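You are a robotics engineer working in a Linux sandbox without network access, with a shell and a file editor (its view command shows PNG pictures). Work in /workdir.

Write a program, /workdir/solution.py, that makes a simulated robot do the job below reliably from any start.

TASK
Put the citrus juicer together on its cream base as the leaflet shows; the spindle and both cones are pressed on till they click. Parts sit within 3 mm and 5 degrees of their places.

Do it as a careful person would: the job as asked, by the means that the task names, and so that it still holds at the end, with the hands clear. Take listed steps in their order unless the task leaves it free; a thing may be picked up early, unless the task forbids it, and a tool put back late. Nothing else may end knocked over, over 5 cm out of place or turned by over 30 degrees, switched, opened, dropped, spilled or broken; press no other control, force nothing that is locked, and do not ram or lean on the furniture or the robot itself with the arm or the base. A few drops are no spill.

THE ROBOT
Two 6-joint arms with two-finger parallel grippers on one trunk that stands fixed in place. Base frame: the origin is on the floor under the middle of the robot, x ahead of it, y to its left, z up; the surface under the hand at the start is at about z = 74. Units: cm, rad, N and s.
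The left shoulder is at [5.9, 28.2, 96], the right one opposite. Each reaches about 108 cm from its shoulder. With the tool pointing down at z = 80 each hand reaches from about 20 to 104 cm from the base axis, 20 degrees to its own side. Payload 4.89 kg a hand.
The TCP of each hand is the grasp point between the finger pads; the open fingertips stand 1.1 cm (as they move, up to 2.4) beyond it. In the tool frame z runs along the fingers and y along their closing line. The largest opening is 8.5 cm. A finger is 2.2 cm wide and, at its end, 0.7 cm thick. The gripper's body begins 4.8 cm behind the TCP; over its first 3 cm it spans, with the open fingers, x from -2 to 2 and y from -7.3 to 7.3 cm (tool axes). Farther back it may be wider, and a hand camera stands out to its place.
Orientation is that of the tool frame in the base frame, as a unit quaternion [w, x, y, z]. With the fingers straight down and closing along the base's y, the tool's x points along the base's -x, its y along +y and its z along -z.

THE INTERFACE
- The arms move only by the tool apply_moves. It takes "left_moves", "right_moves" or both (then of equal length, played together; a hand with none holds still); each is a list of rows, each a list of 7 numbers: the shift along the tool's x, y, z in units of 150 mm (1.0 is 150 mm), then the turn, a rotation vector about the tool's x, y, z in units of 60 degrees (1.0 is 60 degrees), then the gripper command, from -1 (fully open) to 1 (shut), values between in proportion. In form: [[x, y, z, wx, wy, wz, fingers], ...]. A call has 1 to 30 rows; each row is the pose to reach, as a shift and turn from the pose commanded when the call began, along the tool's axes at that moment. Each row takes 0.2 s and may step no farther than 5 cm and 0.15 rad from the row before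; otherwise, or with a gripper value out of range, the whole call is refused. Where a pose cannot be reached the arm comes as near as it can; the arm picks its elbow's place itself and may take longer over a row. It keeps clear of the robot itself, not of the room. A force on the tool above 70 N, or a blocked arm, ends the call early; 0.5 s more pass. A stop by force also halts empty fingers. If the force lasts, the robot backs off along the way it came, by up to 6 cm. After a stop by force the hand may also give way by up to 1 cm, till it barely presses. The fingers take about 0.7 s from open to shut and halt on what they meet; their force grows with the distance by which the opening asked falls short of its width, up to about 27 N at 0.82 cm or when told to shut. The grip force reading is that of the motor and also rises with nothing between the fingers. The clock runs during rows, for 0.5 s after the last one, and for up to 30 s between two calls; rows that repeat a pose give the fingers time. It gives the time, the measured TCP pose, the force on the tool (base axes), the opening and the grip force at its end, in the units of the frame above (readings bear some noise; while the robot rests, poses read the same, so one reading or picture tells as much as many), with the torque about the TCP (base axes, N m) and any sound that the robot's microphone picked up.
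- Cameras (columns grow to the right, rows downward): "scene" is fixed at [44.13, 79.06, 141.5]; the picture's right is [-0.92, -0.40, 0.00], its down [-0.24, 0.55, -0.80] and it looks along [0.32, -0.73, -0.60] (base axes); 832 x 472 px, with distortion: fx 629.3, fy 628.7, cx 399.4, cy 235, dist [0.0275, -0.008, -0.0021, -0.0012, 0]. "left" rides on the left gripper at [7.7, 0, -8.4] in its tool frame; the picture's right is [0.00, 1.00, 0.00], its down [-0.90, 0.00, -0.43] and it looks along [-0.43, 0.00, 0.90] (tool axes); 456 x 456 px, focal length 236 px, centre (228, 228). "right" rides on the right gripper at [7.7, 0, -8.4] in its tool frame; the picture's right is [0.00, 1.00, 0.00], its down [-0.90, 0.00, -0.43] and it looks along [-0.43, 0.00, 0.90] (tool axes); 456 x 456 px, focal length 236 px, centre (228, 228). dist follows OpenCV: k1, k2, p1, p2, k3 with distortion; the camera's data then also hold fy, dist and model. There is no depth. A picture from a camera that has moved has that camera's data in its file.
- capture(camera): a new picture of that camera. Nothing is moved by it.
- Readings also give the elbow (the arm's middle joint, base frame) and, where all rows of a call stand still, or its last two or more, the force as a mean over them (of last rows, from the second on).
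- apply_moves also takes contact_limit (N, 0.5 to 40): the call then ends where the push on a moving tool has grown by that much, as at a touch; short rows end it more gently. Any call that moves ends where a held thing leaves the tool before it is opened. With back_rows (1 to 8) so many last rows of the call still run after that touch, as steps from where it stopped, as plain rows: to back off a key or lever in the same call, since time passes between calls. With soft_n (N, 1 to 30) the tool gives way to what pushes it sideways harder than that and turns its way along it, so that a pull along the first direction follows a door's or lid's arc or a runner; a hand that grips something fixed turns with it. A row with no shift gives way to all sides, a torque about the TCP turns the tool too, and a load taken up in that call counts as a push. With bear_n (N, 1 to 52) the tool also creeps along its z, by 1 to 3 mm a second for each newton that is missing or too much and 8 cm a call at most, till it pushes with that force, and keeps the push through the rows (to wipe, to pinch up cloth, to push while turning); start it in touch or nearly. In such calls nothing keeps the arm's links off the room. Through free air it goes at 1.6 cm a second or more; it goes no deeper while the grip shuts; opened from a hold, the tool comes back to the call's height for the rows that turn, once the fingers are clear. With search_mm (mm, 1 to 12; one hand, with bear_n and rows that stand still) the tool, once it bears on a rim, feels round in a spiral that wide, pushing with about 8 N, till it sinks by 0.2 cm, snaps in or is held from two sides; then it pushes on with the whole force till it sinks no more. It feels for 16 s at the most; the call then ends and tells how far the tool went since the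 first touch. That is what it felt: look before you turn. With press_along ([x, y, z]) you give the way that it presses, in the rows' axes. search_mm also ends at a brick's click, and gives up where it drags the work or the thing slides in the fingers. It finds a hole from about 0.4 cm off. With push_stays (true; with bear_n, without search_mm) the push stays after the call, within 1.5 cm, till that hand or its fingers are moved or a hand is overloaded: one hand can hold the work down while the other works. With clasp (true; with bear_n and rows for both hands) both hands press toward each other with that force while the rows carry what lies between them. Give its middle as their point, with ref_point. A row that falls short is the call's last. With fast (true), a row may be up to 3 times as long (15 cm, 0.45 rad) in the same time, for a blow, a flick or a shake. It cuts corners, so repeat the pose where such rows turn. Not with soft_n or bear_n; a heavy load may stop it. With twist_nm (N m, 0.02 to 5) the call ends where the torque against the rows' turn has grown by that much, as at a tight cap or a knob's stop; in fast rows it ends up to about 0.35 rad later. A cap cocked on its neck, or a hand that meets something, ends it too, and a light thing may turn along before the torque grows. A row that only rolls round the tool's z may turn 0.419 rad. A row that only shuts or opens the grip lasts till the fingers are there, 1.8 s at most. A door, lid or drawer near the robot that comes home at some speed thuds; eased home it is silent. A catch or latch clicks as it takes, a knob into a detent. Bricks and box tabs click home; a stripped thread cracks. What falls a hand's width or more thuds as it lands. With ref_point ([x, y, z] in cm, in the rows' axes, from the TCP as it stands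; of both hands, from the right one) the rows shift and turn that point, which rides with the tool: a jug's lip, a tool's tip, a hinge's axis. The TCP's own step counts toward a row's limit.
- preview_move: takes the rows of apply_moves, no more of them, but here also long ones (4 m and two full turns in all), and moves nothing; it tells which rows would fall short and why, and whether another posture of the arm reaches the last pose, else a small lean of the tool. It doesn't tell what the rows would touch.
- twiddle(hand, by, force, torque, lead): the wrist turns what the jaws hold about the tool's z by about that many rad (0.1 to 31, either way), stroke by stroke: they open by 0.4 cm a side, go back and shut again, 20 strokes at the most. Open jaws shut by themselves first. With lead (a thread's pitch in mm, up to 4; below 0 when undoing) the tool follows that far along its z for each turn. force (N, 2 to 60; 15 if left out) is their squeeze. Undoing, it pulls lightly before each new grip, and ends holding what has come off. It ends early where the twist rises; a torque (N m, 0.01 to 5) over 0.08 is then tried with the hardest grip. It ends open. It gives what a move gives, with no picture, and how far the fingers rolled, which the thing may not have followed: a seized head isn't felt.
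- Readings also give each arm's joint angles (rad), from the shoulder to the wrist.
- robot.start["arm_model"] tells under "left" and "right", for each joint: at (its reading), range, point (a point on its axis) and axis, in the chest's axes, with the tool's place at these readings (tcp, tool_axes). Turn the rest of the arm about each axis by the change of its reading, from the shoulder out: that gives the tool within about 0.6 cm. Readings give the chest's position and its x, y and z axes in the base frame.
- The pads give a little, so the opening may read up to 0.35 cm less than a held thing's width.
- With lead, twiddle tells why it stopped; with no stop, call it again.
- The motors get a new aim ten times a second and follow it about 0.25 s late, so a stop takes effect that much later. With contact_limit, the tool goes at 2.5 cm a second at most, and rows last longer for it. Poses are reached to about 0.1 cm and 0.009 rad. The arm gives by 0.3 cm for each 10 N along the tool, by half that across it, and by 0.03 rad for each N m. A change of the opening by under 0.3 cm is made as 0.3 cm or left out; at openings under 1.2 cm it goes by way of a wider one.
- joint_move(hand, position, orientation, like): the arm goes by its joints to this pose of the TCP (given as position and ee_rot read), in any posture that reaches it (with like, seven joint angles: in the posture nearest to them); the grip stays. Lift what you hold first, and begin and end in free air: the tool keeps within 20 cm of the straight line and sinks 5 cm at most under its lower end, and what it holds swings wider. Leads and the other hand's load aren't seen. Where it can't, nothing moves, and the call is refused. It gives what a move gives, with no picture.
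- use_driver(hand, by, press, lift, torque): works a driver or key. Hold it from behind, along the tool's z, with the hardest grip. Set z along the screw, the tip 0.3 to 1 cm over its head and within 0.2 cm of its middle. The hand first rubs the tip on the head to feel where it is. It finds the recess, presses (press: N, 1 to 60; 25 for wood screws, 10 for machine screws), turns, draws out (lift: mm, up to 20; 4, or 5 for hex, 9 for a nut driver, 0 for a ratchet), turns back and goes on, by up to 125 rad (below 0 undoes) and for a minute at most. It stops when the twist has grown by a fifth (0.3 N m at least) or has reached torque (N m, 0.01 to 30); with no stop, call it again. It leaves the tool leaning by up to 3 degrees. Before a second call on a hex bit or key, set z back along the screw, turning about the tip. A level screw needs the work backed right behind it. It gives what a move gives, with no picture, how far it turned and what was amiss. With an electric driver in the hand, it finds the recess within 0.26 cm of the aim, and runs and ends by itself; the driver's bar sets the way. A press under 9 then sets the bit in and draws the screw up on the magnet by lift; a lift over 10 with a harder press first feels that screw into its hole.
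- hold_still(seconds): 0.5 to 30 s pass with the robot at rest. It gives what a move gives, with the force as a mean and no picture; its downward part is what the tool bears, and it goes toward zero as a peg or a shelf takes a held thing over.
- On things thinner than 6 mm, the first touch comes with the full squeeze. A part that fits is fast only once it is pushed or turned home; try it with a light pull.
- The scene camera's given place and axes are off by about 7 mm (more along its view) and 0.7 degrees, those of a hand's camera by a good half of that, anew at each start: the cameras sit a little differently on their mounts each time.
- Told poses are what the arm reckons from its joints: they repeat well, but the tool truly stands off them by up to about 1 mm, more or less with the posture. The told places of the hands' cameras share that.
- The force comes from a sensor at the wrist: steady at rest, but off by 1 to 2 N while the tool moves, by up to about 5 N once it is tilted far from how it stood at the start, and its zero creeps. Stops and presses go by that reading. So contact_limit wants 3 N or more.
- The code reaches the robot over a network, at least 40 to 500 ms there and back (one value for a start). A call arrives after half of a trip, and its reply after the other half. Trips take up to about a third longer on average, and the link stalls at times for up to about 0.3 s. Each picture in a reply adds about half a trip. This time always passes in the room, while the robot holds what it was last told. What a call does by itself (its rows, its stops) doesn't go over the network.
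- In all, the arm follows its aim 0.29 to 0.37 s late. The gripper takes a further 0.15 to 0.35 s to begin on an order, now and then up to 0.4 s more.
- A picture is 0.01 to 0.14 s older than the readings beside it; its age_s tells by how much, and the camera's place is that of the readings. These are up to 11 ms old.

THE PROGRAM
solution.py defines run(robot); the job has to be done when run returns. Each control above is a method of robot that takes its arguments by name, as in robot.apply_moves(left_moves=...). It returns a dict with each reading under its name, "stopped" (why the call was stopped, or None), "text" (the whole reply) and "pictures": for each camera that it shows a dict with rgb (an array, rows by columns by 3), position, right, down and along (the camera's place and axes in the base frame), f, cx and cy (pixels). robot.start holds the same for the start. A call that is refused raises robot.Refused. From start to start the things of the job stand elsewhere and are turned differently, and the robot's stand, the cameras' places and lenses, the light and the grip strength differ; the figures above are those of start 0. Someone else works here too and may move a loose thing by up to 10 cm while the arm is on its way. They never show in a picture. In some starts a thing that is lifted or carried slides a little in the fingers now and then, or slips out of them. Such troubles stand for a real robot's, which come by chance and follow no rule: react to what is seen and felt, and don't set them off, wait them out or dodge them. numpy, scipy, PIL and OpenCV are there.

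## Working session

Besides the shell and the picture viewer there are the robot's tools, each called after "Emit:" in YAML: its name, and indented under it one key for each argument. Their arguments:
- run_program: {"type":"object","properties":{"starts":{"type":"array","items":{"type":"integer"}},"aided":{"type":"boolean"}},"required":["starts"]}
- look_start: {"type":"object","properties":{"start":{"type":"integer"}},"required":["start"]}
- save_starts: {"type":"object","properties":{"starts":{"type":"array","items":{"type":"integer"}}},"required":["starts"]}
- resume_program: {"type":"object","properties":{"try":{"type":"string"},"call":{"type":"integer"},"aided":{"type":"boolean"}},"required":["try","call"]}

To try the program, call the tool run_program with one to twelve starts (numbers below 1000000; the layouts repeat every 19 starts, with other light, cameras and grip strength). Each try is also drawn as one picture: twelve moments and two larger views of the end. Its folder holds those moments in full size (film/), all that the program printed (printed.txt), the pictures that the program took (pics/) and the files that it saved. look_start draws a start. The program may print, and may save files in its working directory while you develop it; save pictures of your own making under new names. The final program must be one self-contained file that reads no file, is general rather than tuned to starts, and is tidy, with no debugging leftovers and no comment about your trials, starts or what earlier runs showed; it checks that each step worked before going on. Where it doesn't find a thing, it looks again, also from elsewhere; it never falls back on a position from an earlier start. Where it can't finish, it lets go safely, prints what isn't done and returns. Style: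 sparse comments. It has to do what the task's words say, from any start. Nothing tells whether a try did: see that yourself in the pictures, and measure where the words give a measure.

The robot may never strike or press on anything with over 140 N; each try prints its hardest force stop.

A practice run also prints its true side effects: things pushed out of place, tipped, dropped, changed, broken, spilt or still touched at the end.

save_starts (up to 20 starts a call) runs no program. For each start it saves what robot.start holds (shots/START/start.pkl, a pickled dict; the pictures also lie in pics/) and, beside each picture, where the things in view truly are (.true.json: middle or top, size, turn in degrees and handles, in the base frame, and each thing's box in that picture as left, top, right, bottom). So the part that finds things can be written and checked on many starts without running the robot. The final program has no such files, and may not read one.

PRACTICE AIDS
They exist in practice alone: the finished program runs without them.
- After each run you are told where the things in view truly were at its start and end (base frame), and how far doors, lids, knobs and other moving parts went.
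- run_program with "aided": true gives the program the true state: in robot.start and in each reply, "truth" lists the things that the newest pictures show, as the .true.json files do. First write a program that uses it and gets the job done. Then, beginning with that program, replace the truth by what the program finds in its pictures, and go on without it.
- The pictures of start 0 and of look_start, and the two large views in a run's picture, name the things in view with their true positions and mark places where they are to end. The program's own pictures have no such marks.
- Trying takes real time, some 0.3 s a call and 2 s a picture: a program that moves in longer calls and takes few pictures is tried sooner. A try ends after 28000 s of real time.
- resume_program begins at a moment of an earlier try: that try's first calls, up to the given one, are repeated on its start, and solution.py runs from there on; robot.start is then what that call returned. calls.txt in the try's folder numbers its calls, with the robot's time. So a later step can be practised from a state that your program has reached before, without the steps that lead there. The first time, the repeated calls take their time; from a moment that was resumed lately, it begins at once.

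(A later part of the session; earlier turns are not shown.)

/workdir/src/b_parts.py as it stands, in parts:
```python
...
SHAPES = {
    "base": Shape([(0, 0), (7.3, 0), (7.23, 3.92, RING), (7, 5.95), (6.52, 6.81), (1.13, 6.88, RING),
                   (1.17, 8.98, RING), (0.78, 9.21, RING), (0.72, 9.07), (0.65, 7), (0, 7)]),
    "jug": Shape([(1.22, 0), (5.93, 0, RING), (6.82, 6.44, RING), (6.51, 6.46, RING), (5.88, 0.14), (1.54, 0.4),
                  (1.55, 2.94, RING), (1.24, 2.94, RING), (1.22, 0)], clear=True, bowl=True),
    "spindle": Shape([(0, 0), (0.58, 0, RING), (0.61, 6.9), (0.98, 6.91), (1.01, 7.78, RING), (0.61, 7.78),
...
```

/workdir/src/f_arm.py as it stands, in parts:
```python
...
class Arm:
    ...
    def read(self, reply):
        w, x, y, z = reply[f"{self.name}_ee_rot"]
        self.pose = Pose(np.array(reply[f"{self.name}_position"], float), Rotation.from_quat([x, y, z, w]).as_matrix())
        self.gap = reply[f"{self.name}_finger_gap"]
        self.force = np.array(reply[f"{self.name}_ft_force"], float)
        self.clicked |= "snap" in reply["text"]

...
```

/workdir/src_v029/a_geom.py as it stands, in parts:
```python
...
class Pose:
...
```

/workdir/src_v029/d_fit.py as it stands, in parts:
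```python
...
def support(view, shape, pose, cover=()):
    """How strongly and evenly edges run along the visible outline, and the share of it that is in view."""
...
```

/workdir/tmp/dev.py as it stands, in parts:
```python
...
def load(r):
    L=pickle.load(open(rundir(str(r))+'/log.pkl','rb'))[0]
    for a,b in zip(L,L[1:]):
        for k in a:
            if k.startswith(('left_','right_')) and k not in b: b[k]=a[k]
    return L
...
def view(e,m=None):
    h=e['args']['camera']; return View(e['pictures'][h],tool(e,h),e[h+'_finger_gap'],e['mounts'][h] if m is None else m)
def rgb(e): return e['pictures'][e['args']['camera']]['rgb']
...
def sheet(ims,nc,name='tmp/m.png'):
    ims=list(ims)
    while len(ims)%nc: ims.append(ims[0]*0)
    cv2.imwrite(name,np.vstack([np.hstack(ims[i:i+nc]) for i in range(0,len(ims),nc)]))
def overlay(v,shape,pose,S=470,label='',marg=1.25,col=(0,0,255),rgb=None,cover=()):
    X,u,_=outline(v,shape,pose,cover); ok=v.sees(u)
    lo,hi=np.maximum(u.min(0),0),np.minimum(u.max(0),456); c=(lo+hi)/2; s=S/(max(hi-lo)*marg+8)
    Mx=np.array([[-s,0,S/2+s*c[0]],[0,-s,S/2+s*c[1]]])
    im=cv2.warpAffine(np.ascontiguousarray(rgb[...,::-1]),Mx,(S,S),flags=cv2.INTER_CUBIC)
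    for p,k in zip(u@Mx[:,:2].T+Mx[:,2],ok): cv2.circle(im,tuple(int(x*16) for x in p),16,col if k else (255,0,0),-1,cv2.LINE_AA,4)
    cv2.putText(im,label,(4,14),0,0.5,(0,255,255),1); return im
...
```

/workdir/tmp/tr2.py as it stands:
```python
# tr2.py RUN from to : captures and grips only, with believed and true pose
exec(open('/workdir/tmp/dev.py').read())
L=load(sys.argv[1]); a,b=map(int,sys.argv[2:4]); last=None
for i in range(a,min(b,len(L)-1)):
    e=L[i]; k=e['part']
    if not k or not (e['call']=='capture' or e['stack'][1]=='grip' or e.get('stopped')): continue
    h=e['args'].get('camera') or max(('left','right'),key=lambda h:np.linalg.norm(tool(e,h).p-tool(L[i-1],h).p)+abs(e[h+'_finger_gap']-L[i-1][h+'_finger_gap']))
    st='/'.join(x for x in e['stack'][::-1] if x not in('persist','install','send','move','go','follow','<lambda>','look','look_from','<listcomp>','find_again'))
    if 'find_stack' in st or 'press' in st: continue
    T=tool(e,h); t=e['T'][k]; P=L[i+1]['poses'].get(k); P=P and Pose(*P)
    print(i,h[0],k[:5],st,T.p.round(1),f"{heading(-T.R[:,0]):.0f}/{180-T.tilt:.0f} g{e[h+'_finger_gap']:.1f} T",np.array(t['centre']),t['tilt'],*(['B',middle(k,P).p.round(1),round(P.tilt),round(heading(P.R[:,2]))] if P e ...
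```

```bash
cd /workdir && timeout 200 python3 tmp/tr2.py 030_start83 0 140 | grep -v "find" | cut -c1-170 | head -24; cat > tmp/pl.py <<'E'
# pl.py RUN n... : pictures with the believed pose of the current part
exec(open('/workdir/tmp/dev.py').read())
L=load(sys.argv[1]); ims=[]
for i in map(int,sys.argv[2:]):
    e=L[i]; k=e['part'] or 'lid'; v=view(e); P=Pose(*L[i+1]['poses'][k]); print(i,support(v,SHAPES[k],P))
    ims.append(overlay(v,SHAPES[k],P,S=450,rgb=rgb(e),label=str(i)))
sheet(ims,min(3,len(ims)))
E
```

```text
106 r lid put_on/put_aside/pick/grip [ 92.1  -6.1 103.9] 99/20 g4.3 T [91.9 -6.  78.6] 141 B [92.  -6.  78.3] 141 -2 
109 r lid put_on/put_aside/pick/sight [ 88.1 -12.5  91.9] -2/9 g4.3 T [91.9 -6.  78.6] 141 B [92.1 -5.9 78.2] 141 0 
111 r lid put_on/put_aside/pick/sight [ 88.3 -12.6  88.6] -1/9 g4.3 T [91.9 -6.  78.6] 141 B [92.2 -5.7 78.1] 141 4 
114 r lid put_on/put_aside/pick/sight [ 89.8 -12.7  82.6] 2/9 g4.3 T [91.9 -6.  78.6] 141 B [92.2 -5.6 78.3] 139 6 
115 r lid put_on/put_aside/pick/grip [ 89.8 -12.7  82.5] 2/9 g1.1 T [92.3 -6.2 78.6] 141 B [92.2 -5.6 78.3] 139 6 
116 r lid free_hands/grip [ 89.8 -12.7  82.5] 2/9 g2.5 T [92.3 -6.6 78.6] 141 B [92.2 -5.6 78.3] 139 6 
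```

```bash
cd /workdir && ls && wc -l src/*.py && cat build.sh resume.sh drop.sh
```

```text
__pycache__
build.sh
drop.sh
exp.py
lib0.py
pics
resume.sh
runs
shots
solution.py
src
src_v015
src_v020
src_v029
start0
tmp
  105 src/a_geom.py
  164 src/b_parts.py
   79 src/c_vision.py
   86 src/d_fit.py
  213 src/e_find.py
  123 src/f_arm.py
  251 src/g_room.py
  426 src/h_job.py
   33 src/z_dev.py
 1480 total
#!/bin/bash
cd /workdir
cat src/[a-y]_*.py > solution.py
[ "$1" = dev ] && cat src/z_dev.py >> solution.py
python3 -m py_compile solution.py && wc -l solution.py
#!/bin/bash
# resume.sh RUN N : dev build that takes up the job with the beliefs that RUN held after call N
cd /workdir; ./build.sh dev
python3 - "$1" "$2" >> solution.py <<'P'
import pickle,sys,zlib,base64
L,cl,co=pickle.load(open(f'runs/{sys.argv[1]}/log.pkl','rb')); e=L[int(sys.argv[2])+1]
blob=base64.b64encode(zlib.compress(pickle.dumps((e['poses'],e['mounts'],e['seated'],cl,co)))).decode()
print(f'''
import zlib,base64
def survey(self):
    poses,mounts,seated,self.room.clutter,self.room.counter=pickle.loads(zlib.decompress(base64.b64decode("{blob}")))
    self.room.poses={{k:Pose(*v) for k,v in poses.items()}}; self.room.stack=list(seated)
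    for a in self.arms: a.mount=mounts[a.name]; a.grip(8.5)
    self.find_again("{e['part']}")
Job.survey=survey
_persist=Job.persist
Job.persist=lambda self,name,step: None if name in self.room.stack or step.__name__=='make_handy' else _persist(self,name,step)
''')
P
python3 -m py_compile solution.py
#!/bin/bash
cd /workdir; ./build.sh dev; sed "s/{PLAN}/$1/" src/z_drop.txt >> solution.py; python3 -m py_compile solution.py
```

```bash
cd /workdir && cat src/a_*.py src/b_*.py src/f_*.py
```

```text
"""Assembles the citrus juicer with two arms, guided by the hand cameras and the wrist force."""
from contextlib import suppress
from copy import copy
from dataclasses import dataclass
from itertools import cycle, islice, product

import cv2
import numpy as np
from scipy.optimize import least_squares
from scipy.spatial.transform import Rotation

TABLE = 74.0
UP = np.array([0.0, 0.0, 1.0])
OPENING = 1.8  # how much wider than a part the fingers stand before they take it
HAND_CAMERA = np.array([8.2, 0.0, -10.1])


def unit(v):
    return v / np.maximum(np.linalg.norm(v, axis=-1, keepdims=True), 1e-9)


def turn(vector):
    return Rotation.from_rotvec(vector).as_matrix()


def circle(degrees):
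    """Level unit vectors with these headings."""
    angle = np.radians(degrees)
    return np.stack([np.cos(angle), np.sin(angle), 0.0 * angle], -1)


def wrap(degrees):
    return (degrees + 180) % 360 - 180


def heading(v):
    return np.degrees(np.arctan2(v[..., 1], v[..., 0]))


def level(v):
    return v * [1, 1, 0]


def pointing(yaw, lean=0.0):
    """Tool axes with the fingers down, leaning by `lean` degrees toward the heading `yaw`."""
    return Rotation.from_euler("ZY", [yaw, 180 - lean], degrees=True).as_matrix()


@dataclass
class Pose:
    p: np.ndarray
    R: np.ndarray

    def __matmul__(self, other):
        if isinstance(other, Pose):
            return Pose(self @ other.p, self.R @ other.R)
        return self.p + np.asarray(other) @ self.R.T

    def __add__(self, shift):
        return Pose(self.p + shift, self.R)

    def __sub__(self, shift):
        return Pose(self.p - shift, self.R)

    @property
    def inverse(self):
        return Pose(-self.R.T @ self.p, self.R.T)

    @property
    def tilt(self):
        return np.degrees(np.arccos(np.clip(self.R[2, 2], -1, 1)))


def upright(x, y, z=TABLE, yaw=0.0):
    return Pose(np.array([x, y, z], float), turn(UP * np.radians(yaw)))


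def tipped(place, tilt, azimuth):
    """A pose whose z leans by `tilt` toward `azimuth`, with its y level."""
    return Pose(place, Rotation.from_euler("ZY", [azimuth, tilt], degrees=True).as_matrix())


def fingertip(gap):
    """How far the fingertips stand beyond the TCP at this opening."""
    return float(np.interp(gap, [1.2, 2.6, 4, 5.5, 7, 8.5], [2.43, 2.4, 2.28, 2.03, 1.65, 1.1]))


def finger_hulls(gap):
    """Corners of the convex pieces of the fingers and palm, in the tool frame."""
    y, z = gap / 2, fingertip(gap)
    pad = [(y, z), (y + 0.7, z), (y + 1.45, z - 0.6), (y + 1.45, z - 3.9), (y, z - 3.9)]
    link = [(y, z - 3.5), (y + 1.5, z - 3.4), (y + 3.3, z - 4.3), (7.3, -7.0), (7.3, -9.0), (0.5, -8.0)]
    palm = [(0, -4.8), (2.0, -4.8), (3.8, -8.0), (0, -9.0)]
    return [np.array([(sx * half, sy * a, b) for a, b in outline for sx in (-1, 1)])
            for outline, half in ((pad, 1.15), (link, 1.9), (palm, 1.9)) for sy in (-1, 1)]


def hand_balls(gap):
    """Balls (x, y, z, radius) that fill the gripper, its camera and the wrist, in the tool frame."""
    y, z = gap / 2, fingertip(gap)
    finger = [(-0.6, y + 0.45, z - 0.55, 0.55), (0.6, y + 0.45, z - 0.55, 0.55), (0, y + 0.6, z - 1.8, 1.1),
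              (0, y + 1.0, z - 3.3, 1.3), (0, y + 1.7, z - 5.3, 1.9), (0, 4.4 + 0.13 * gap, -7.5, 2.2)]
    body = [(0, 0, -7, 2.5), (-4.4, 0, -10.4, 2.3), (5.5, 0, -11.5, 1.8), (*HAND_CAMERA, 2.8)]
    wrist = [(0, 0, -11, 4), (0, 0, -15, 4.2), (0, 0, -20, 4.6), (0, 0, -25, 5)]
    return np.vstack([finger, np.array(finger) * [1, -1, 1, 1], body, wrist])


FACES = circle(np.arange(-90, 91, 15))[:, :2]


class Shape:
    """A solid of revolution. Outline corners are (radius, height), with a third item where they show as a ring."""

    def __init__(self, outline, clear=False, bowl=False, lines=()):
        self.corners = np.array([corner[:2] for corner in outline], float)
        self.rings = [i for i, corner in enumerate(outline) if len(corner) > 2]
        self.clear, self.bowl = clear, bowl
        self.lines = np.array(lines, float).reshape(-1, 2, 3)
        ends = self.lines.reshape(-1, 3)
        spokes = np.column_stack([np.hypot(ends[:, 0], ends[:, 1]), ends[:, 2]])
        self.hull = np.vstack([self.corners, spokes, spokes * [1, 0]])
        self.radius, self.height = self.hull.max(0)

    def distance(self, points, hollow=False):
        """How far each point is from the convex hull at the least; with `hollow`, from the walls of a bowl."""
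        flat = np.stack([np.hypot(points[..., 0], points[..., 1]), points[..., 2]], -1)
        if not (hollow and self.bowl):
            return (flat @ FACES.T - (self.hull @ FACES.T).max(0)).max(-1)
        away, walls = flat[..., None, :] - self.corners[:-1], np.diff(self.corners, axis=0)
        shares = np.clip((away * walls).sum(-1) / (walls * walls).sum(-1), 0, 1)
        return np.linalg.norm(away - shares[..., None] * walls, axis=-1).min(-1)

    def cloud(self):
        """Points spread over the rims and the underside."""
        rims = [self.hull[i] for i in set((self.hull @ FACES[::2].T).argmax(0))]
        rims += [(r, 0) for r in np.arange(0, self.radius - 1.5, 2)]
        return np.vstack([r * circle(np.linspace(0, 360, int(2 + 3 * r), endpoint=False)) + z * UP for r, z in rims])

    def hides(self, points, eye):
        """Whether the solid lies between each point and the eye."""
        if self.clear:
            return np.zeros(len(points), bool)
        ray = eye - points
        rise = np.where(np.abs(ray[:, 2:]) < 1e-3, 1e-3, ray[:, 2:])
        (r, z), (dr, dz) = self.corners[:-1].T, np.diff(self.corners, axis=0).T
        s0, s1 = (z - points[:, 2:]) / rise, dz / rise
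        h0, h1 = points[:, None, :2] + s0[..., None] * ray[:, None, :2], s1[..., None] * ray[:, None, :2]
        a, b, c = (h1 * h1).sum(2) - dr * dr, (h0 * h1).sum(2) - r * dr, (h0 * h0).sum(2) - r * r
        a = np.where(np.abs(a) < 1e-9, 1e-9, a)
        square = b * b - a * c
        u = (np.array([-1, 1])[:, None, None] * np.sqrt(np.abs(square)) - b) / a
        ahead = (s0 + u * s1) * np.linalg.norm(ray, axis=1, keepdims=True) > 0.12
        return ((square > 0) & (u >= 0) & (u <= 1) & ahead).any((0, 2))

    def edges(self, eye):
        """Points and tangents of the rings and contours that an eye at this place sees."""
        points, tangents = [], []
        faces = np.diff(self.corners, axis=0)
        for i, (r, z) in enumerate(self.corners[1:-1], 1):
            angles = np.linspace(0, 360, int(22 + 10 * r), endpoint=False)
            if i not in self.rings:
                out = circle(angles) @ eye - r
                below, above = (dz * out - dr * (eye[2] - z) > 0 for dr, dz in faces[i - 1:i + 1])
                angles = angles[(below != above) & (r > 0.8 * self.corners[self.corners[:, 1] >= z, 0].max())]
            points.append(r * circle(angles) + z * UP)
            tangents.append(circle(angles + 90))
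        lines = list(self.lines)
        away, bearing = np.hypot(*eye[:2]), np.degrees(np.arctan2(eye[1], eye[0]))
        for (r, z), (dr, dz) in zip(self.corners, faces):
            cosine = (r + dr / dz * (eye[2] - z)) / max(away, 1e-3) if dz > 0.35 else 1
            if abs(cosine) < 0.9:
                for side in circle(bearing + np.array([-1, 1]) * np.degrees(np.arccos(cosine))):
                    lines.append((r * side + z * UP, (r + dr) * side + (z + dz) * UP))
        for a, b in lines:
            count = int(2 + 2.5 * np.linalg.norm(b - a))
            points.append(a + (np.arange(count)[:, None] + 0.5) / count * (b - a))
            tangents.append(np.tile(unit(b - a), (count, 1)))
        points, tangents = np.vstack(points), np.vstack(tangents)
        seen = ~self.hides(points, eye)
        return points[seen], tangents[seen]


class Group:
    """Shapes that are fitted as one, each with its pose in the group."""

    def __init__(self, members):
        self.members = members

    def edges(self, eye):
        points, tangents = [], []
        for shape, pose in self.members:
            own, along = shape.edges(pose.inverse @ eye)
            points.append(pose @ own)
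            tangents.append(along @ pose.R.T)
        points, tangents = np.vstack(points), np.vstack(tangents)
        seen = ~hidden(points, eye, self.members)
        return points[seen], tangents[seen]


def hidden(points, eye, solids):
    covered = np.zeros(len(points), bool)
    for shape, pose in solids:
        covered |= shape.hides(pose.inverse @ points, pose.inverse @ eye)
    return covered


RING = True
BLADE = np.array([[(1.5, side, 2.25), (4.7, side, 2.25)] for side in (-0.16, 0.16)])
SHAPES = {
    "base": Shape([(0, 0), (7.3, 0), (7.23, 3.92, RING), (7, 5.95), (6.52, 6.81), (1.13, 6.88, RING),
                   (1.17, 8.98, RING), (0.78, 9.21, RING), (0.72, 9.07), (0.65, 7), (0, 7)]),
    "jug": Shape([(1.22, 0), (5.93, 0, RING), (6.82, 6.44, RING), (6.51, 6.46, RING), (5.88, 0.14), (1.54, 0.4),
                  (1.55, 2.94, RING), (1.24, 2.94, RING), (1.22, 0)], clear=True, bowl=True),
    "spindle": Shape([(0, 0), (0.58, 0, RING), (0.61, 6.9), (0.98, 6.91), (1.01, 7.78, RING), (0.61, 7.78),
                      (0.61, 10.73, RING), (0, 10.9)]),
    "sieve": Shape([(1.1, 0), (5.76, 0), (6.1, 2.28), (6.92, 2.21), (6.93, 2.25, RING), (6.09, 2.26, RING),
                    (5.56, 0.36, RING), (1.42, 0.5), (1.29, 2.47), (1.06, 2.46, RING), (1.1, 0)], bowl=True),
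    "basket": Shape([(1.5, 0), (5.1, 0), (5.7, 1.65), (6.89, 1.41), (6.9, 3.36, RING), (6.58, 3.36, RING), (6.5, 2.3),
                     (5.63, 1.77, RING), (5, 0.37, RING), (1.73, 0.6), (1.72, 2.8), (1.46, 2.47, RING), (1.5, 0)],
                    bowl=True),
    "paddle": Shape([(0.65, 1.8), (1.2, 1.8), (1.21, 3.2, RING), (0.64, 3.2, RING), (0.65, 1.8)],
                    lines=[BLADE @ turn(UP * np.radians(angle)).T for angle in (0, 120, 240)]),
    "small cone": Shape([(0, 1.6), (0.7, 1.6), (0.75, 0, RING), (2.7, 0), (2.71, 0.3, RING), (2.19, 0.28, RING),
                         (2.22, 1.5, RING), (1.88, 2.25), (1.18, 3.12), (0, 3.76)]),
    "large cone": Shape([(0, 3), (2.3, 1.4), (2.3, 0, RING), (2.92, 0), (2.92, 2.06), (2.41, 3.27), (1.63, 4.25),
                         (0, 5.67)]),
    "lid": Shape([(6.1, 0), (6.48, 0, RING), (6.48, 0.8), (7.37, 0.99), (7.37, 1.02, RING), (6.81, 1.4),
                  (5.89, 5.9, RING), (3.46, 8.07), (1.08, 7.89, RING), (1.3, 9.82, RING), (0, 10)]),
    "block": Shape([(0, 0), (3.49, 0), (3.49, 3.17, RING), (0.73, 3.27, RING), (0.75, 0.6), (0, 0.6)]),
    "handle": Shape([(0, 1.2), (1.3, 1.2), (1.3, 6.0), (0, 6.0)], clear=True),
}
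HANDLE_PLACES = [upright(r, 0, 0) for r in (7.8, 9.9)]
HANDLE_BAR = np.array([(8.0, 5.0), (8.8, 5.0), (9.6, 4.8), (10.3, 4.1)])
IN_BLOCK = upright(0, 0, 0.6)


@dataclass(frozen=True)
class Part:
    colour: tuple  # brightness, warmth and greenness, each against the counter's wood
    probes: tuple  # rings (radius, height) where that colour shows from above
    contrast: float  # least edge strength of a true outline
    seat: float = 0.0  # height of the foot above the counter, once assembled
    leeway: float = 0.0  # if it comes to rest farther above its seat than this, it has caught on a rim
    tips: float = 0.0  # height of the fingertips above the foot, when gripped
    width: float = 0.0  # width at the grip
    clicks: bool = False
    period: int = 0  # turn after which it looks the same again; 0 if it is round
    tumbles: tuple = (10, 22, 35, 48)  # tilts at which it can come to lie or lean
    sway: tuple = (0, 0.02, 0)  # how far it tends to swing between the pads


PARTS = {
    "base": Part((0.53, -0.17, 0.01), ((3, 7), (5.5, 7)), 0.42),
    "jug": Part((0.0, -0.12, 0.0), ((3.2, 3), (5, 5)), 0.2, 7.0, 1.0, 0.8, 3.1, period=360, sway=(0, 0.01, 0)),
    "spindle": Part((0.46, -0.19, 0.0), ((0.2, 10.5), (0.7, 7.7)), 0.28, 7.0, 1.1, 8.05, 1.2, True,
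                    tumbles=(55, 70, 87, 105, 120)),
    "sieve": Part((0.15, -0.19, 0.0), ((3.5, 0.5), (6.4, 2.5)), 0.4, 11.5, 0.8, 0.8, 2.75),
    "basket": Part((-0.15, 0.11, -0.06), ((3.5, 0.6), (6, 2.3)), 0.38, 12.3, 0.7, 0.85, 3.5),
    "paddle": Part((-0.14, -0.13, 0.29), ((0.92, 3.25),), 0.27, 13.0, 0.8, 2.35, 2.35, period=120,
                   sway=(0, 0.02, 0.03)),
    "small cone": Part((0.2, 0.05, 0.14), ((0.8, 3), (1.7, 1.8)), 0.3, 16.3, 0.8, 0.45, 4.3, True,
                       tumbles=(25, 110, 135)),
    "large cone": Part((0.5, -0.19, 0.0), ((1, 4.5), (2.2, 2.5)), 0.42, 16.6, 0.7, 0.35, 5.7, True,
                       tumbles=(25, 95, 125)),
    "lid": Part((0.13, -0.16, 0.01), ((3, 8), (5, 6)), 0.33, 14.9, 0.55, 8.5, 2.5,
                tumbles=(10, 22, 35, 48, 107, 141), sway=(0.025, 0.025, 0)),
}
ORDER = list(PARTS)[1:]
LEAFLET_HEADING = -90


class Mishap(Exception):
    """An attempt went wrong in a way that another attempt may mend."""


class Unfinished(Exception):
    """The job cannot go on."""


@dataclass
class Posture:
    pan: np.ndarray  # heading of the arm's plane
    stretch: np.ndarray  # from the shoulder to the wrist
    twist: np.ndarray  # angle of the last joint
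    balls: np.ndarray  # centres of balls that fill wrist and forearm
    possible: np.ndarray


class Arm:
    REACH = 81.0
    TWIST = 165
    GIRTHS = np.array([4.6, 4.6, 6.1, 6.1, 5.5, 5.5, 5.5])

    def __init__(self, robot, name):
        self.robot, self.name = robot, name
        self.side = 1 if name == "left" else -1
        self.shoulder = np.array([6.0, 42.0 * self.side, 96.0])
        self.rest = Pose(np.array([45.0, 52.0 * self.side, 106.0]), pointing(10 * self.side))
        self.mount = np.zeros(6)
        self.command = -1.0
        self.clicked = False
        self.read(robot.start)

    def read(self, reply):
        w, x, y, z = reply[f"{self.name}_ee_rot"]
        self.pose = Pose(np.array(reply[f"{self.name}_position"], float), Rotation.from_quat([x, y, z, w]).as_matrix())
        self.gap = reply[f"{self.name}_finger_gap"]
        self.force = np.array(reply[f"{self.name}_ft_force"], float)
        self.clicked |= "snap" in reply["text"]

    def posture(self, poses):
        """How the arm stands at each of these poses."""
        p, axes = np.array([pose.p for pose in poses]), np.array([pose.R for pose in poses])
        x, z = axes[..., 0], axes[..., 2]
        hand = p - 24.2 * z
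        away = np.maximum(np.linalg.norm(level(hand - self.shoulder), axis=1), 14)
        pan = heading(hand - self.shoulder) + self.side * np.degrees(np.arcsin(13.55 / away))
        across = circle(pan + 90)
        link = unit(np.cross(z, across))
        inner, outer = hand - 10 * link, hand - 10 * link + 13.55 * self.side * across
        stretch, back = np.linalg.norm(self.shoulder - outer, axis=1), unit(self.shoulder - outer)
        bend = np.arccos(np.clip((stretch ** 2 - 270) / (78.4 * stretch), -1, 1))[:, None]
        forearm = np.cos(bend) * back + np.sin(bend) * np.cross(across, back)
        balls = np.stack([hand - 5 * link, inner - 2 * link, (inner + outer) / 2, outer + self.side * across,
                          outer + 7 * forearm, outer + 14 * forearm, outer + 22 * forearm], 1)
        twist = np.degrees(np.arctan2((np.cross(link, x) * z).sum(1), -(link * x).sum(1)))
        camera = np.linalg.norm(balls[:, 2:] - (p + axes @ HAND_CAMERA)[:, None], axis=2).min(1)
        folded = (camera < 10.5) | (self.side * (z * across).sum(1) > 0.7)  # the hand would meet its own forearm
        possible = (stretch > 25) & (stretch < self.REACH) & (np.abs(twist) < self.TWIST) & ~folded
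        return Posture(pan, stretch, twist, balls, possible)

    def attitude(self, pose):
        """The tool's lean as a rotation vector, and its roll, counted so that it never passes the wrist's stop."""
        swing = unit(np.cross(-UP, pose.R[:, 2])) * np.arccos(np.clip(-pose.R[2, 2], -1, 1))
        pan = self.posture([pose]).pan[0]
        return np.r_[swing, np.radians(pan + wrap(heading(-turn(-swing) @ pose.R[:, 0]) - pan))]

    def between(self, start, goal, step):
        a, b = self.attitude(start), self.attitude(goal)
        angle = np.linalg.norm((b - a)[:3]) + abs(b[3] - a[3])
        count = int(max(np.linalg.norm(goal.p - start.p) / step, angle / 0.12)) + 1
        shares = np.arange(1, count + 1)[:, None] / count
        places, attitudes = start.p + shares * (goal.p - start.p), a + shares * (b - a)
        axes = turn(attitudes[:, :3]) @ turn(attitudes[:, 3:] * UP) @ pointing(0)
        return [Pose(p, R) for p, R in zip(places, axes)]

    def send(self, poses, **options):
        steps = [self.pose.inverse @ pose for pose in poses]
        rows = [np.r_[step.p / 15, Rotation.from_matrix(step.R).as_rotvec() * 3 / np.pi, self.command].tolist()
                for step in steps]
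        reply = self.robot.apply_moves(**{f"{self.name}_moves": rows}, **options)
        self.read(reply)
        if "left the tool" in (reply["stopped"] or ""):
            raise Mishap("it slipped out of the hand")
        return reply["stopped"]

    def move(self, goal, step=4.0, **options):
        """Goes straight toward the goal and tells why it stopped early, if it did."""
        poses = self.between(self.pose, goal, step)
        for first in range(0, len(poses), 20):
            stopped = self.send(poses[first:first + 20], **options)
            if stopped:
                return stopped
        return None

    def go(self, goal, step=4.0, **options):
        stopped = self.move(goal, step, **options)
        if stopped or np.linalg.norm(self.pose.p - goal.p) > 0.8:
            raise Mishap(stopped or "the arm fell short")

    def grip(self, gap):
        self.command = float(np.clip(1 - gap / 4.25, -1, 1))
        self.send([self.pose])

    def holds(self, name):
        return self.gap > 0.4 * PARTS[name].width

    def look(self):
        return View(self.robot.capture(camera=self.name)["pictures"][self.name], self.pose, self.gap, self.mount)

    def leaning(self, pose, least=0):
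        """This pose, leant outward no more than the reach calls for."""
        axis = circle(heading(pose.p - self.shoulder) - 90)
        poses = [Pose(pose.p, turn(np.radians(angle) * axis) @ pose.R) for angle in range(least, least + 36, 5)]
        return poses[np.argmin(np.maximum(self.posture(poses).stretch, self.REACH - 1.5))]

    def viewpoints(self, veer=0):
        """Poses from which the camera takes in this arm's side of the counter; `veer` turns and shifts them."""
        stations = (66, 36, 112, 0, 8), (84, 30, 108, 0, 15), (84, 10, 108, -20, 15), (60, 6, 112, 0, 0)
        shift = np.array([abs(veer) / 10, veer / 5, 0])
        return [Pose([x, y * self.side, z] - shift, pointing(yaw * self.side + veer, lean))
                for x, y, z, yaw, lean in stations]
```

```bash
cd /workdir && cat src/g_*.py
```

```text
class Room:
    """Where things stand, and ways for an arm that keep clear of them."""

    MARGIN = 1.5

    def __init__(self):
        self.poses = {}
        self.stack = ["base"]
        self.tried = []  # grasps made so far, each as a part's name and the tool's pose
        self.clutter = np.full(GRID.shape[:2], 50, np.float32)
        self.counter = np.ones(GRID.shape[:2], bool)

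    def solids(self, without=()):
        solids = [(SHAPES[name], pose) for name, pose in self.poses.items() if name not in without]
        if "jug" in self.poses and ("jug" not in without or "jug" in self.stack):
            solids += [(SHAPES["handle"], self.poses["jug"] @ place) for place in HANDLE_PLACES]
        return solids

    def around(self, name):
        """The solids beside a part that stands as it was laid out."""
        return self.solids((name, "block") if name == "spindle" else (name,))

    def fit_stack(self, view, names, spread):
        """The base's pose as these parts of the stack show it, with their edge strength and share in view."""
        base, cover, span = self.poses["base"], self.solids((*names, "lid")), [spread, spread, 0, 0, 0, 0]
        shape = Group([(SHAPES[name], base.inverse @ self.poses[name]) for name in names])
        pose = refine([view], shape, search(view, shape, base, base, span, cover), base, span, cover, base)
        return pose, *support(view, shape, pose, cover)

    def move_stack(self, base):
        shift = base.p - self.poses["base"].p
        for name in self.stack:
            self.poses[name] += shift

    def seat(self, name, yaw=LEAFLET_HEADING):
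        x, y, z = self.poses["base"].p
        return upright(x, y, z + PARTS[name].seat, yaw)

    def on_stack(self, pose, within=8):
        return np.linalg.norm(level(pose.p - self.poses["base"].p)) < within and pose.p[2] > TABLE + 5

    def on_axis(self, pose):
        return self.on_stack(pose, 1) and pose.tilt < 10

    def headroom(self, target):
        """How far above its target a part is carried in or out."""
        if self.on_stack(target):
            return max(self.poses[name].p[2] + SHAPES[name].height for name in self.stack) + 2 - target.p[2]
        return 4.5 if 0.3 < target.p[2] - TABLE < 1 and target.tilt < 20 else 2.0

    def neighbour(self, name):
        """The loose part that is most in the way of this one, or None."""
        points = self.poses[name] @ SHAPES[name].cloud()
        gaps = {other: SHAPES[other].distance(self.poses[other].inverse @ points).min()
                for other in ORDER if other not in (name, "spindle", *self.stack)}
        return min((other for other in gaps if gaps[other] < 12), key=gaps.get, default=None)

    def repeats(self, name, tool):
        """How often the part has been taken on with the tool placed like this."""
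        return sum(other == name and np.linalg.norm(tool.p - old.p) < 2 and np.trace(tool.R.T @ old.R) > 2.9
                   for other, old in self.tried)

    def before(self, name):
        """The room as it will be when this part's turn comes."""
        room = copy(self)
        room.stack = ["base"] + ORDER[:ORDER.index(name)]
        room.poses = {**self.poses, **{part: self.seat(part) for part in room.stack}}
        return room

    def map_counter(self, views):
        """Marks the bare wood, and the leaflet and whatever else stands along the back."""
        cells = GRID.reshape(-1, 3)
        drums = [(Shape([(0, 0), (shape.radius + 1, 0), (shape.radius + 1, shape.height + 1), (0, shape.height + 1)]),
                  pose) for shape, pose in self.solids()]
        votes = np.zeros(GRID.shape[:2])
        for view in views:
            pixels = view.project(GRID)
            seen = view.sees(pixels) & ~hidden(cells, view.camera().p, drums).reshape(votes.shape)
            wood = view.sample(view.likeness((0, 0, 0), (0.8, 0.045, 0.02)), pixels) > 0.4
            votes += seen * np.where(wood, -1.5, 1)
        other = cv2.morphologyEx((votes > 0).astype(np.uint8), cv2.MORPH_OPEN, np.ones((7, 7), np.uint8))
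        self.counter = cv2.distanceTransform(1 - other, cv2.DIST_L2, 5) > 20
        _, labels = cv2.connectedComponents(other * (GRID[..., 0] > 70))
        back = (labels > 0) & np.isin(labels, labels[GRID[..., 0] > 112])
        self.clutter = np.minimum(0.5 * cv2.distanceTransform((~back).astype(np.uint8), cv2.DIST_L2, 5), 50)

    def free_place(self, name):
        """An open place on the counter, within easy reach and near the part."""
        places = GRID[self.counter & (np.abs(GRID[..., 0] - 64) < 12) & (np.abs(GRID[..., 1]) < 40)]
        if not len(places):
            raise Unfinished("there is no free place on the counter")
        free = np.min([shape.distance(pose.inverse @ (places + UP)) for shape, pose in self.solids((name,))], 0)
        far = np.linalg.norm(places - self.poses[name].p, axis=1)
        return places[np.argmax(np.minimum(free, SHAPES[name].radius + 9) - 0.05 * far)]

    def off_clutter(self, points):
        """How far each point is from what stands along the back."""
        cells = np.clip((points - GRID[0, 0])[..., 1::-1] * 2, 0, np.array(GRID.shape[1::-1]) - 1)
        return np.maximum(View.sample(self.clutter, cells), points[..., 2] - TABLE - 28)

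    def clearance(self, arm, poses, balls, without=()):
        """For each pose, how far the arm and these balls on its tool stay from everything; -inf if it can't be."""
        posture = arm.posture(poses)
        points = np.hstack([np.array([pose @ balls[:, :3] for pose in poses]), posture.balls])
        radii = np.r_[balls[:, 3], arm.GIRTHS]
        distance = self.off_clutter(points)
        for shape, pose in self.solids(without):
            distance = np.minimum(distance, shape.distance(pose.inverse @ points, hollow=True))
        above = (points[..., 2] - radii > TABLE + np.where(radii < 1.5, -0.3, 0.7)).all(1)
        return np.where(posture.possible & above, (distance - radii).min(1), -np.inf)

    def vantage(self, arm, place, height, veer):
        """The lowest clear pose over a place, from this height on."""
        axes = pointing(heading(place - arm.shoulder) + veer)
        poses = [arm.leaning(Pose(place + z * UP, axes)) for z in np.arange(height, 42, 2)]
        return poses[np.argmax(self.clearance(arm, poses, hand_balls(8.5)) > 2)]

    def route(self, arm, goal, balls, without=()):
        """The lowest way to the goal that rises, crosses and sinks clear of everything."""
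        ways_out = [arm.pose + height * UP for height in range(16)] + arm.between(arm.pose, arm.rest, 1.0)
        start = ways_out[np.argmax(self.clearance(arm, ways_out, balls, without) > 0.3)]

        def passable(way, margin):
            poses = [pose for a, b in zip(way, way[1:]) for pose in arm.between(a, b, 2.0)]
            return self.clearance(arm, poses, balls, without).min() > margin

        def climbs(end, height):
            free = self.clearance(arm, [end], balls, without)[0]
            outward, inward = unit(level(end.p - self.poses["base"].p)), unit(level(arm.shoulder - end.p))
            for lean, aside, back in product((False, True), (0, 3, 6), (0, 6, 12)) if free > 0 else [(True, 0, 0)]:
                top = end + aside * outward + back * inward + (height - end.p[2]) * UP
                way = [end, end + aside * outward, arm.leaning(top) if lean else top]
                if passable(way, min(self.MARGIN, free - 0.2)):
                    yield way

        for height in np.arange(max(start.p[2], goal.p[2]), 125, 2.5):
            for up, down in product(islice(climbs(start, height), 3), islice(climbs(goal, height), 3)):
                if passable([up[-1], down[-1]], self.MARGIN - 0.2):
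                    return up + down[::-1]
        raise Mishap("there is no clear way")


@dataclass
class Plan:
    cost: float
    arm: Arm
    grasp: Pose  # the tool in the part's frame
    target: Pose  # where the part is to go


def holds_of(name, pose, target):
    """Where a part can be held: the fingertips' height and distance from its axis, and the tool's leans that fit."""
    tips = PARTS[name].tips
    if pose.tilt < 45:
        return [(tips, 0, range(-45, 46, 5))]
    if name == "lid":
        return [(tips, 0, range(-80, 81, 4))] + [(0.6, rim, range(140, 221, 10)) for rim in (-6.7, 6.7)]
    heights = (tips, 4, 2, 0, 9) if name == "spindle" and target.tilt > 45 else (tips,)
    return [(tips, 0, range(-150, 151, 5)) for tips in heights]


def grasps_of(name, pose, target):
    """Ways to take a part as it rests and to leave it at the target, each as the tool's pose in the part's frame."""
    part, lying = PARTS[name], pose.tilt > 45
    pads = np.vstack(finger_hulls(part.width)[:2])
    yaws = heading(pose.inverse.R @ UP) + np.array([0, 180]) if lying else np.arange(0, 360, 10)
    skews = (0, 0.3, -0.3, 0.6, -0.6) if lying and name.endswith("cone") else (0,)
    for tips, rim, leans in holds_of(name, pose, target):
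        for yaw, lean, skew in product(yaws, leans, skews):
            axes, angle = pointing(yaw, lean), np.radians(lean)
            height = tips + 1.1 * abs(np.sin(angle)) + 0.8 * max(np.cos(angle), 0)
            tool = pose @ Pose(height * UP + axes @ [0, rim, 0.8 - fingertip(part.width)], axes)
            tool = shifted(tool, middle(name, pose), np.r_[0, 0, 0, skew * UP])
            grasp = pose.inverse @ (tool + max(TABLE + 0.2 - (tool @ pads)[:, 2].min(), 0) * UP)
            if tool.tilt > 114 and (target @ grasp).tilt > 114:
                yield grasp


def withdrawal(name, pose, tool):
    """The shift that takes the fingertips clear of the part: upward, or backward out of an overturned lid."""
    if name == "lid" and pose.tilt > 45:
        return -6 * tool.R[:, 2]
    tips = tool @ hand_balls(PARTS[name].width)[:2, :3]
    return ((pose @ SHAPES[name].cloud())[:, 2].max() - tips[:, 2].min() + 2) * UP


def plan_move(room, arms, name, target):
    """The easiest arm, grasp and heading for taking the part to the target, or None."""
    part, pose = PARTS[name], room.poses[name]
    balls, spins = hand_balls(part.width + OPENING), np.arange(0, 360, 10)

    def effort(arm, tools, place, height):
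        without = (name, *room.stack) if room.on_axis(place) else (name,)
        poses = [tool + share * height * UP for share in (0, 0.5, 1) for tool in tools]
        free = room.clearance(arm, poses, balls, without).reshape(3, -1).min(0)
        posture = arm.posture(poses[-len(tools):])
        cost = 12 * np.maximum(2.5 - free, 0) + 3 * np.maximum(posture.stretch - 77, 0) + np.abs(posture.twist) / 25
        return np.where(free > 0.3, cost + [(180 - tool.tilt) / 3 for tool in tools], np.inf)

    grasps = [grasp for grasp in grasps_of(name, pose, target) if room.repeats(name, pose @ grasp) < 3]
    if not grasps:
        return None
    tools = [pose @ grasp for grasp in grasps]
    height = withdrawal(name, pose, max(tools, key=lambda tool: tool.tilt))[2] + 3
    awkward = [(180 - grasp.tilt) / 3 + 150 * abs(grasp.R[2, 1]) + 5 * room.repeats(name, pose @ grasp)
               for grasp in grasps]
    takes = [(cost, arm, grasp) for arm in arms
             for cost, grasp in zip(effort(arm, tools, pose, height) + awkward, grasps)]
    targets = [Pose(target.p, turn(np.radians(spin) * UP) @ target.R) for spin in spins]
    askew = np.abs(wrap(spins)) / 3 * (target.tilt > 45)
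    if part.period and room.on_stack(target):
        askew = 25 * (spins % part.period != 0)
    best = Plan(np.inf, None, None, None)
    for cost, arm, grasp in sorted(takes, key=lambda take: take[0]):
        if cost >= best.cost:
            break
        costs = cost + askew + effort(arm, [place @ grasp for place in targets], target, room.headroom(target))
        if costs.min() < best.cost:
            best = Plan(costs.min(), arm, grasp, targets[costs.argmin()])
    return best if best.arm else None


def plan_shove(room, arms, name):
    """An arm, a pose of its closed fingertips beside the part and a stroke that pushes it into the open, or None."""
    pose, balls, pads = room.poses[name], hand_balls(0), np.vstack(finger_hulls(0)[:2])
    points, centre = pose @ SHAPES[name].cloud(), middle(name, pose).p
    if points[:, 2].min() > TABLE + 1:
        return None

    def gap(shift):
        moved = points + shift
        return min(room.off_clutter(moved).min(),
                   *(shape.distance(place.inverse @ moved).min() for shape, place in room.solids((name,))))

    strokes = [stroke for stroke in 8 * circle(np.arange(0, 360, 15))
               if min(gap(share * stroke) for share in (0.25, 0.5, 1)) > min(gap(0), 1) - 0.1]
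    attitudes = [pointing(yaw, lean) for lean in (0, 15, 30, -15, 45, -30, 60) for yaw in range(0, 360, 15)]
    for stroke in sorted(strokes, key=lambda stroke: stroke[0] - min(gap(stroke), 6)):
        way = unit(stroke)
        tip = level(centre + (((points - centre) @ way).min() - 2) * way) + (TABLE + 0.5) * UP
        starts = [Pose(tip - level(fingertip(0) * axes[:, 2]) - (pads @ axes[2]).min() * UP, axes) for axes in attitudes]
        for arm in arms:
            free = [room.clearance(arm, [start + shift for start in starts], balls, without)
                    for shifts, without in (((0, 4 * UP, 8 * UP), ()), ((stroke / 2, stroke, stroke + 4 * UP), (name,)))
                    for shift in shifts]
            for index in np.flatnonzero(np.min(free, 0) > 0.5):
                if not room.repeats(name, starts[index]):
                    return arm, starts[index], stroke
    return None
```

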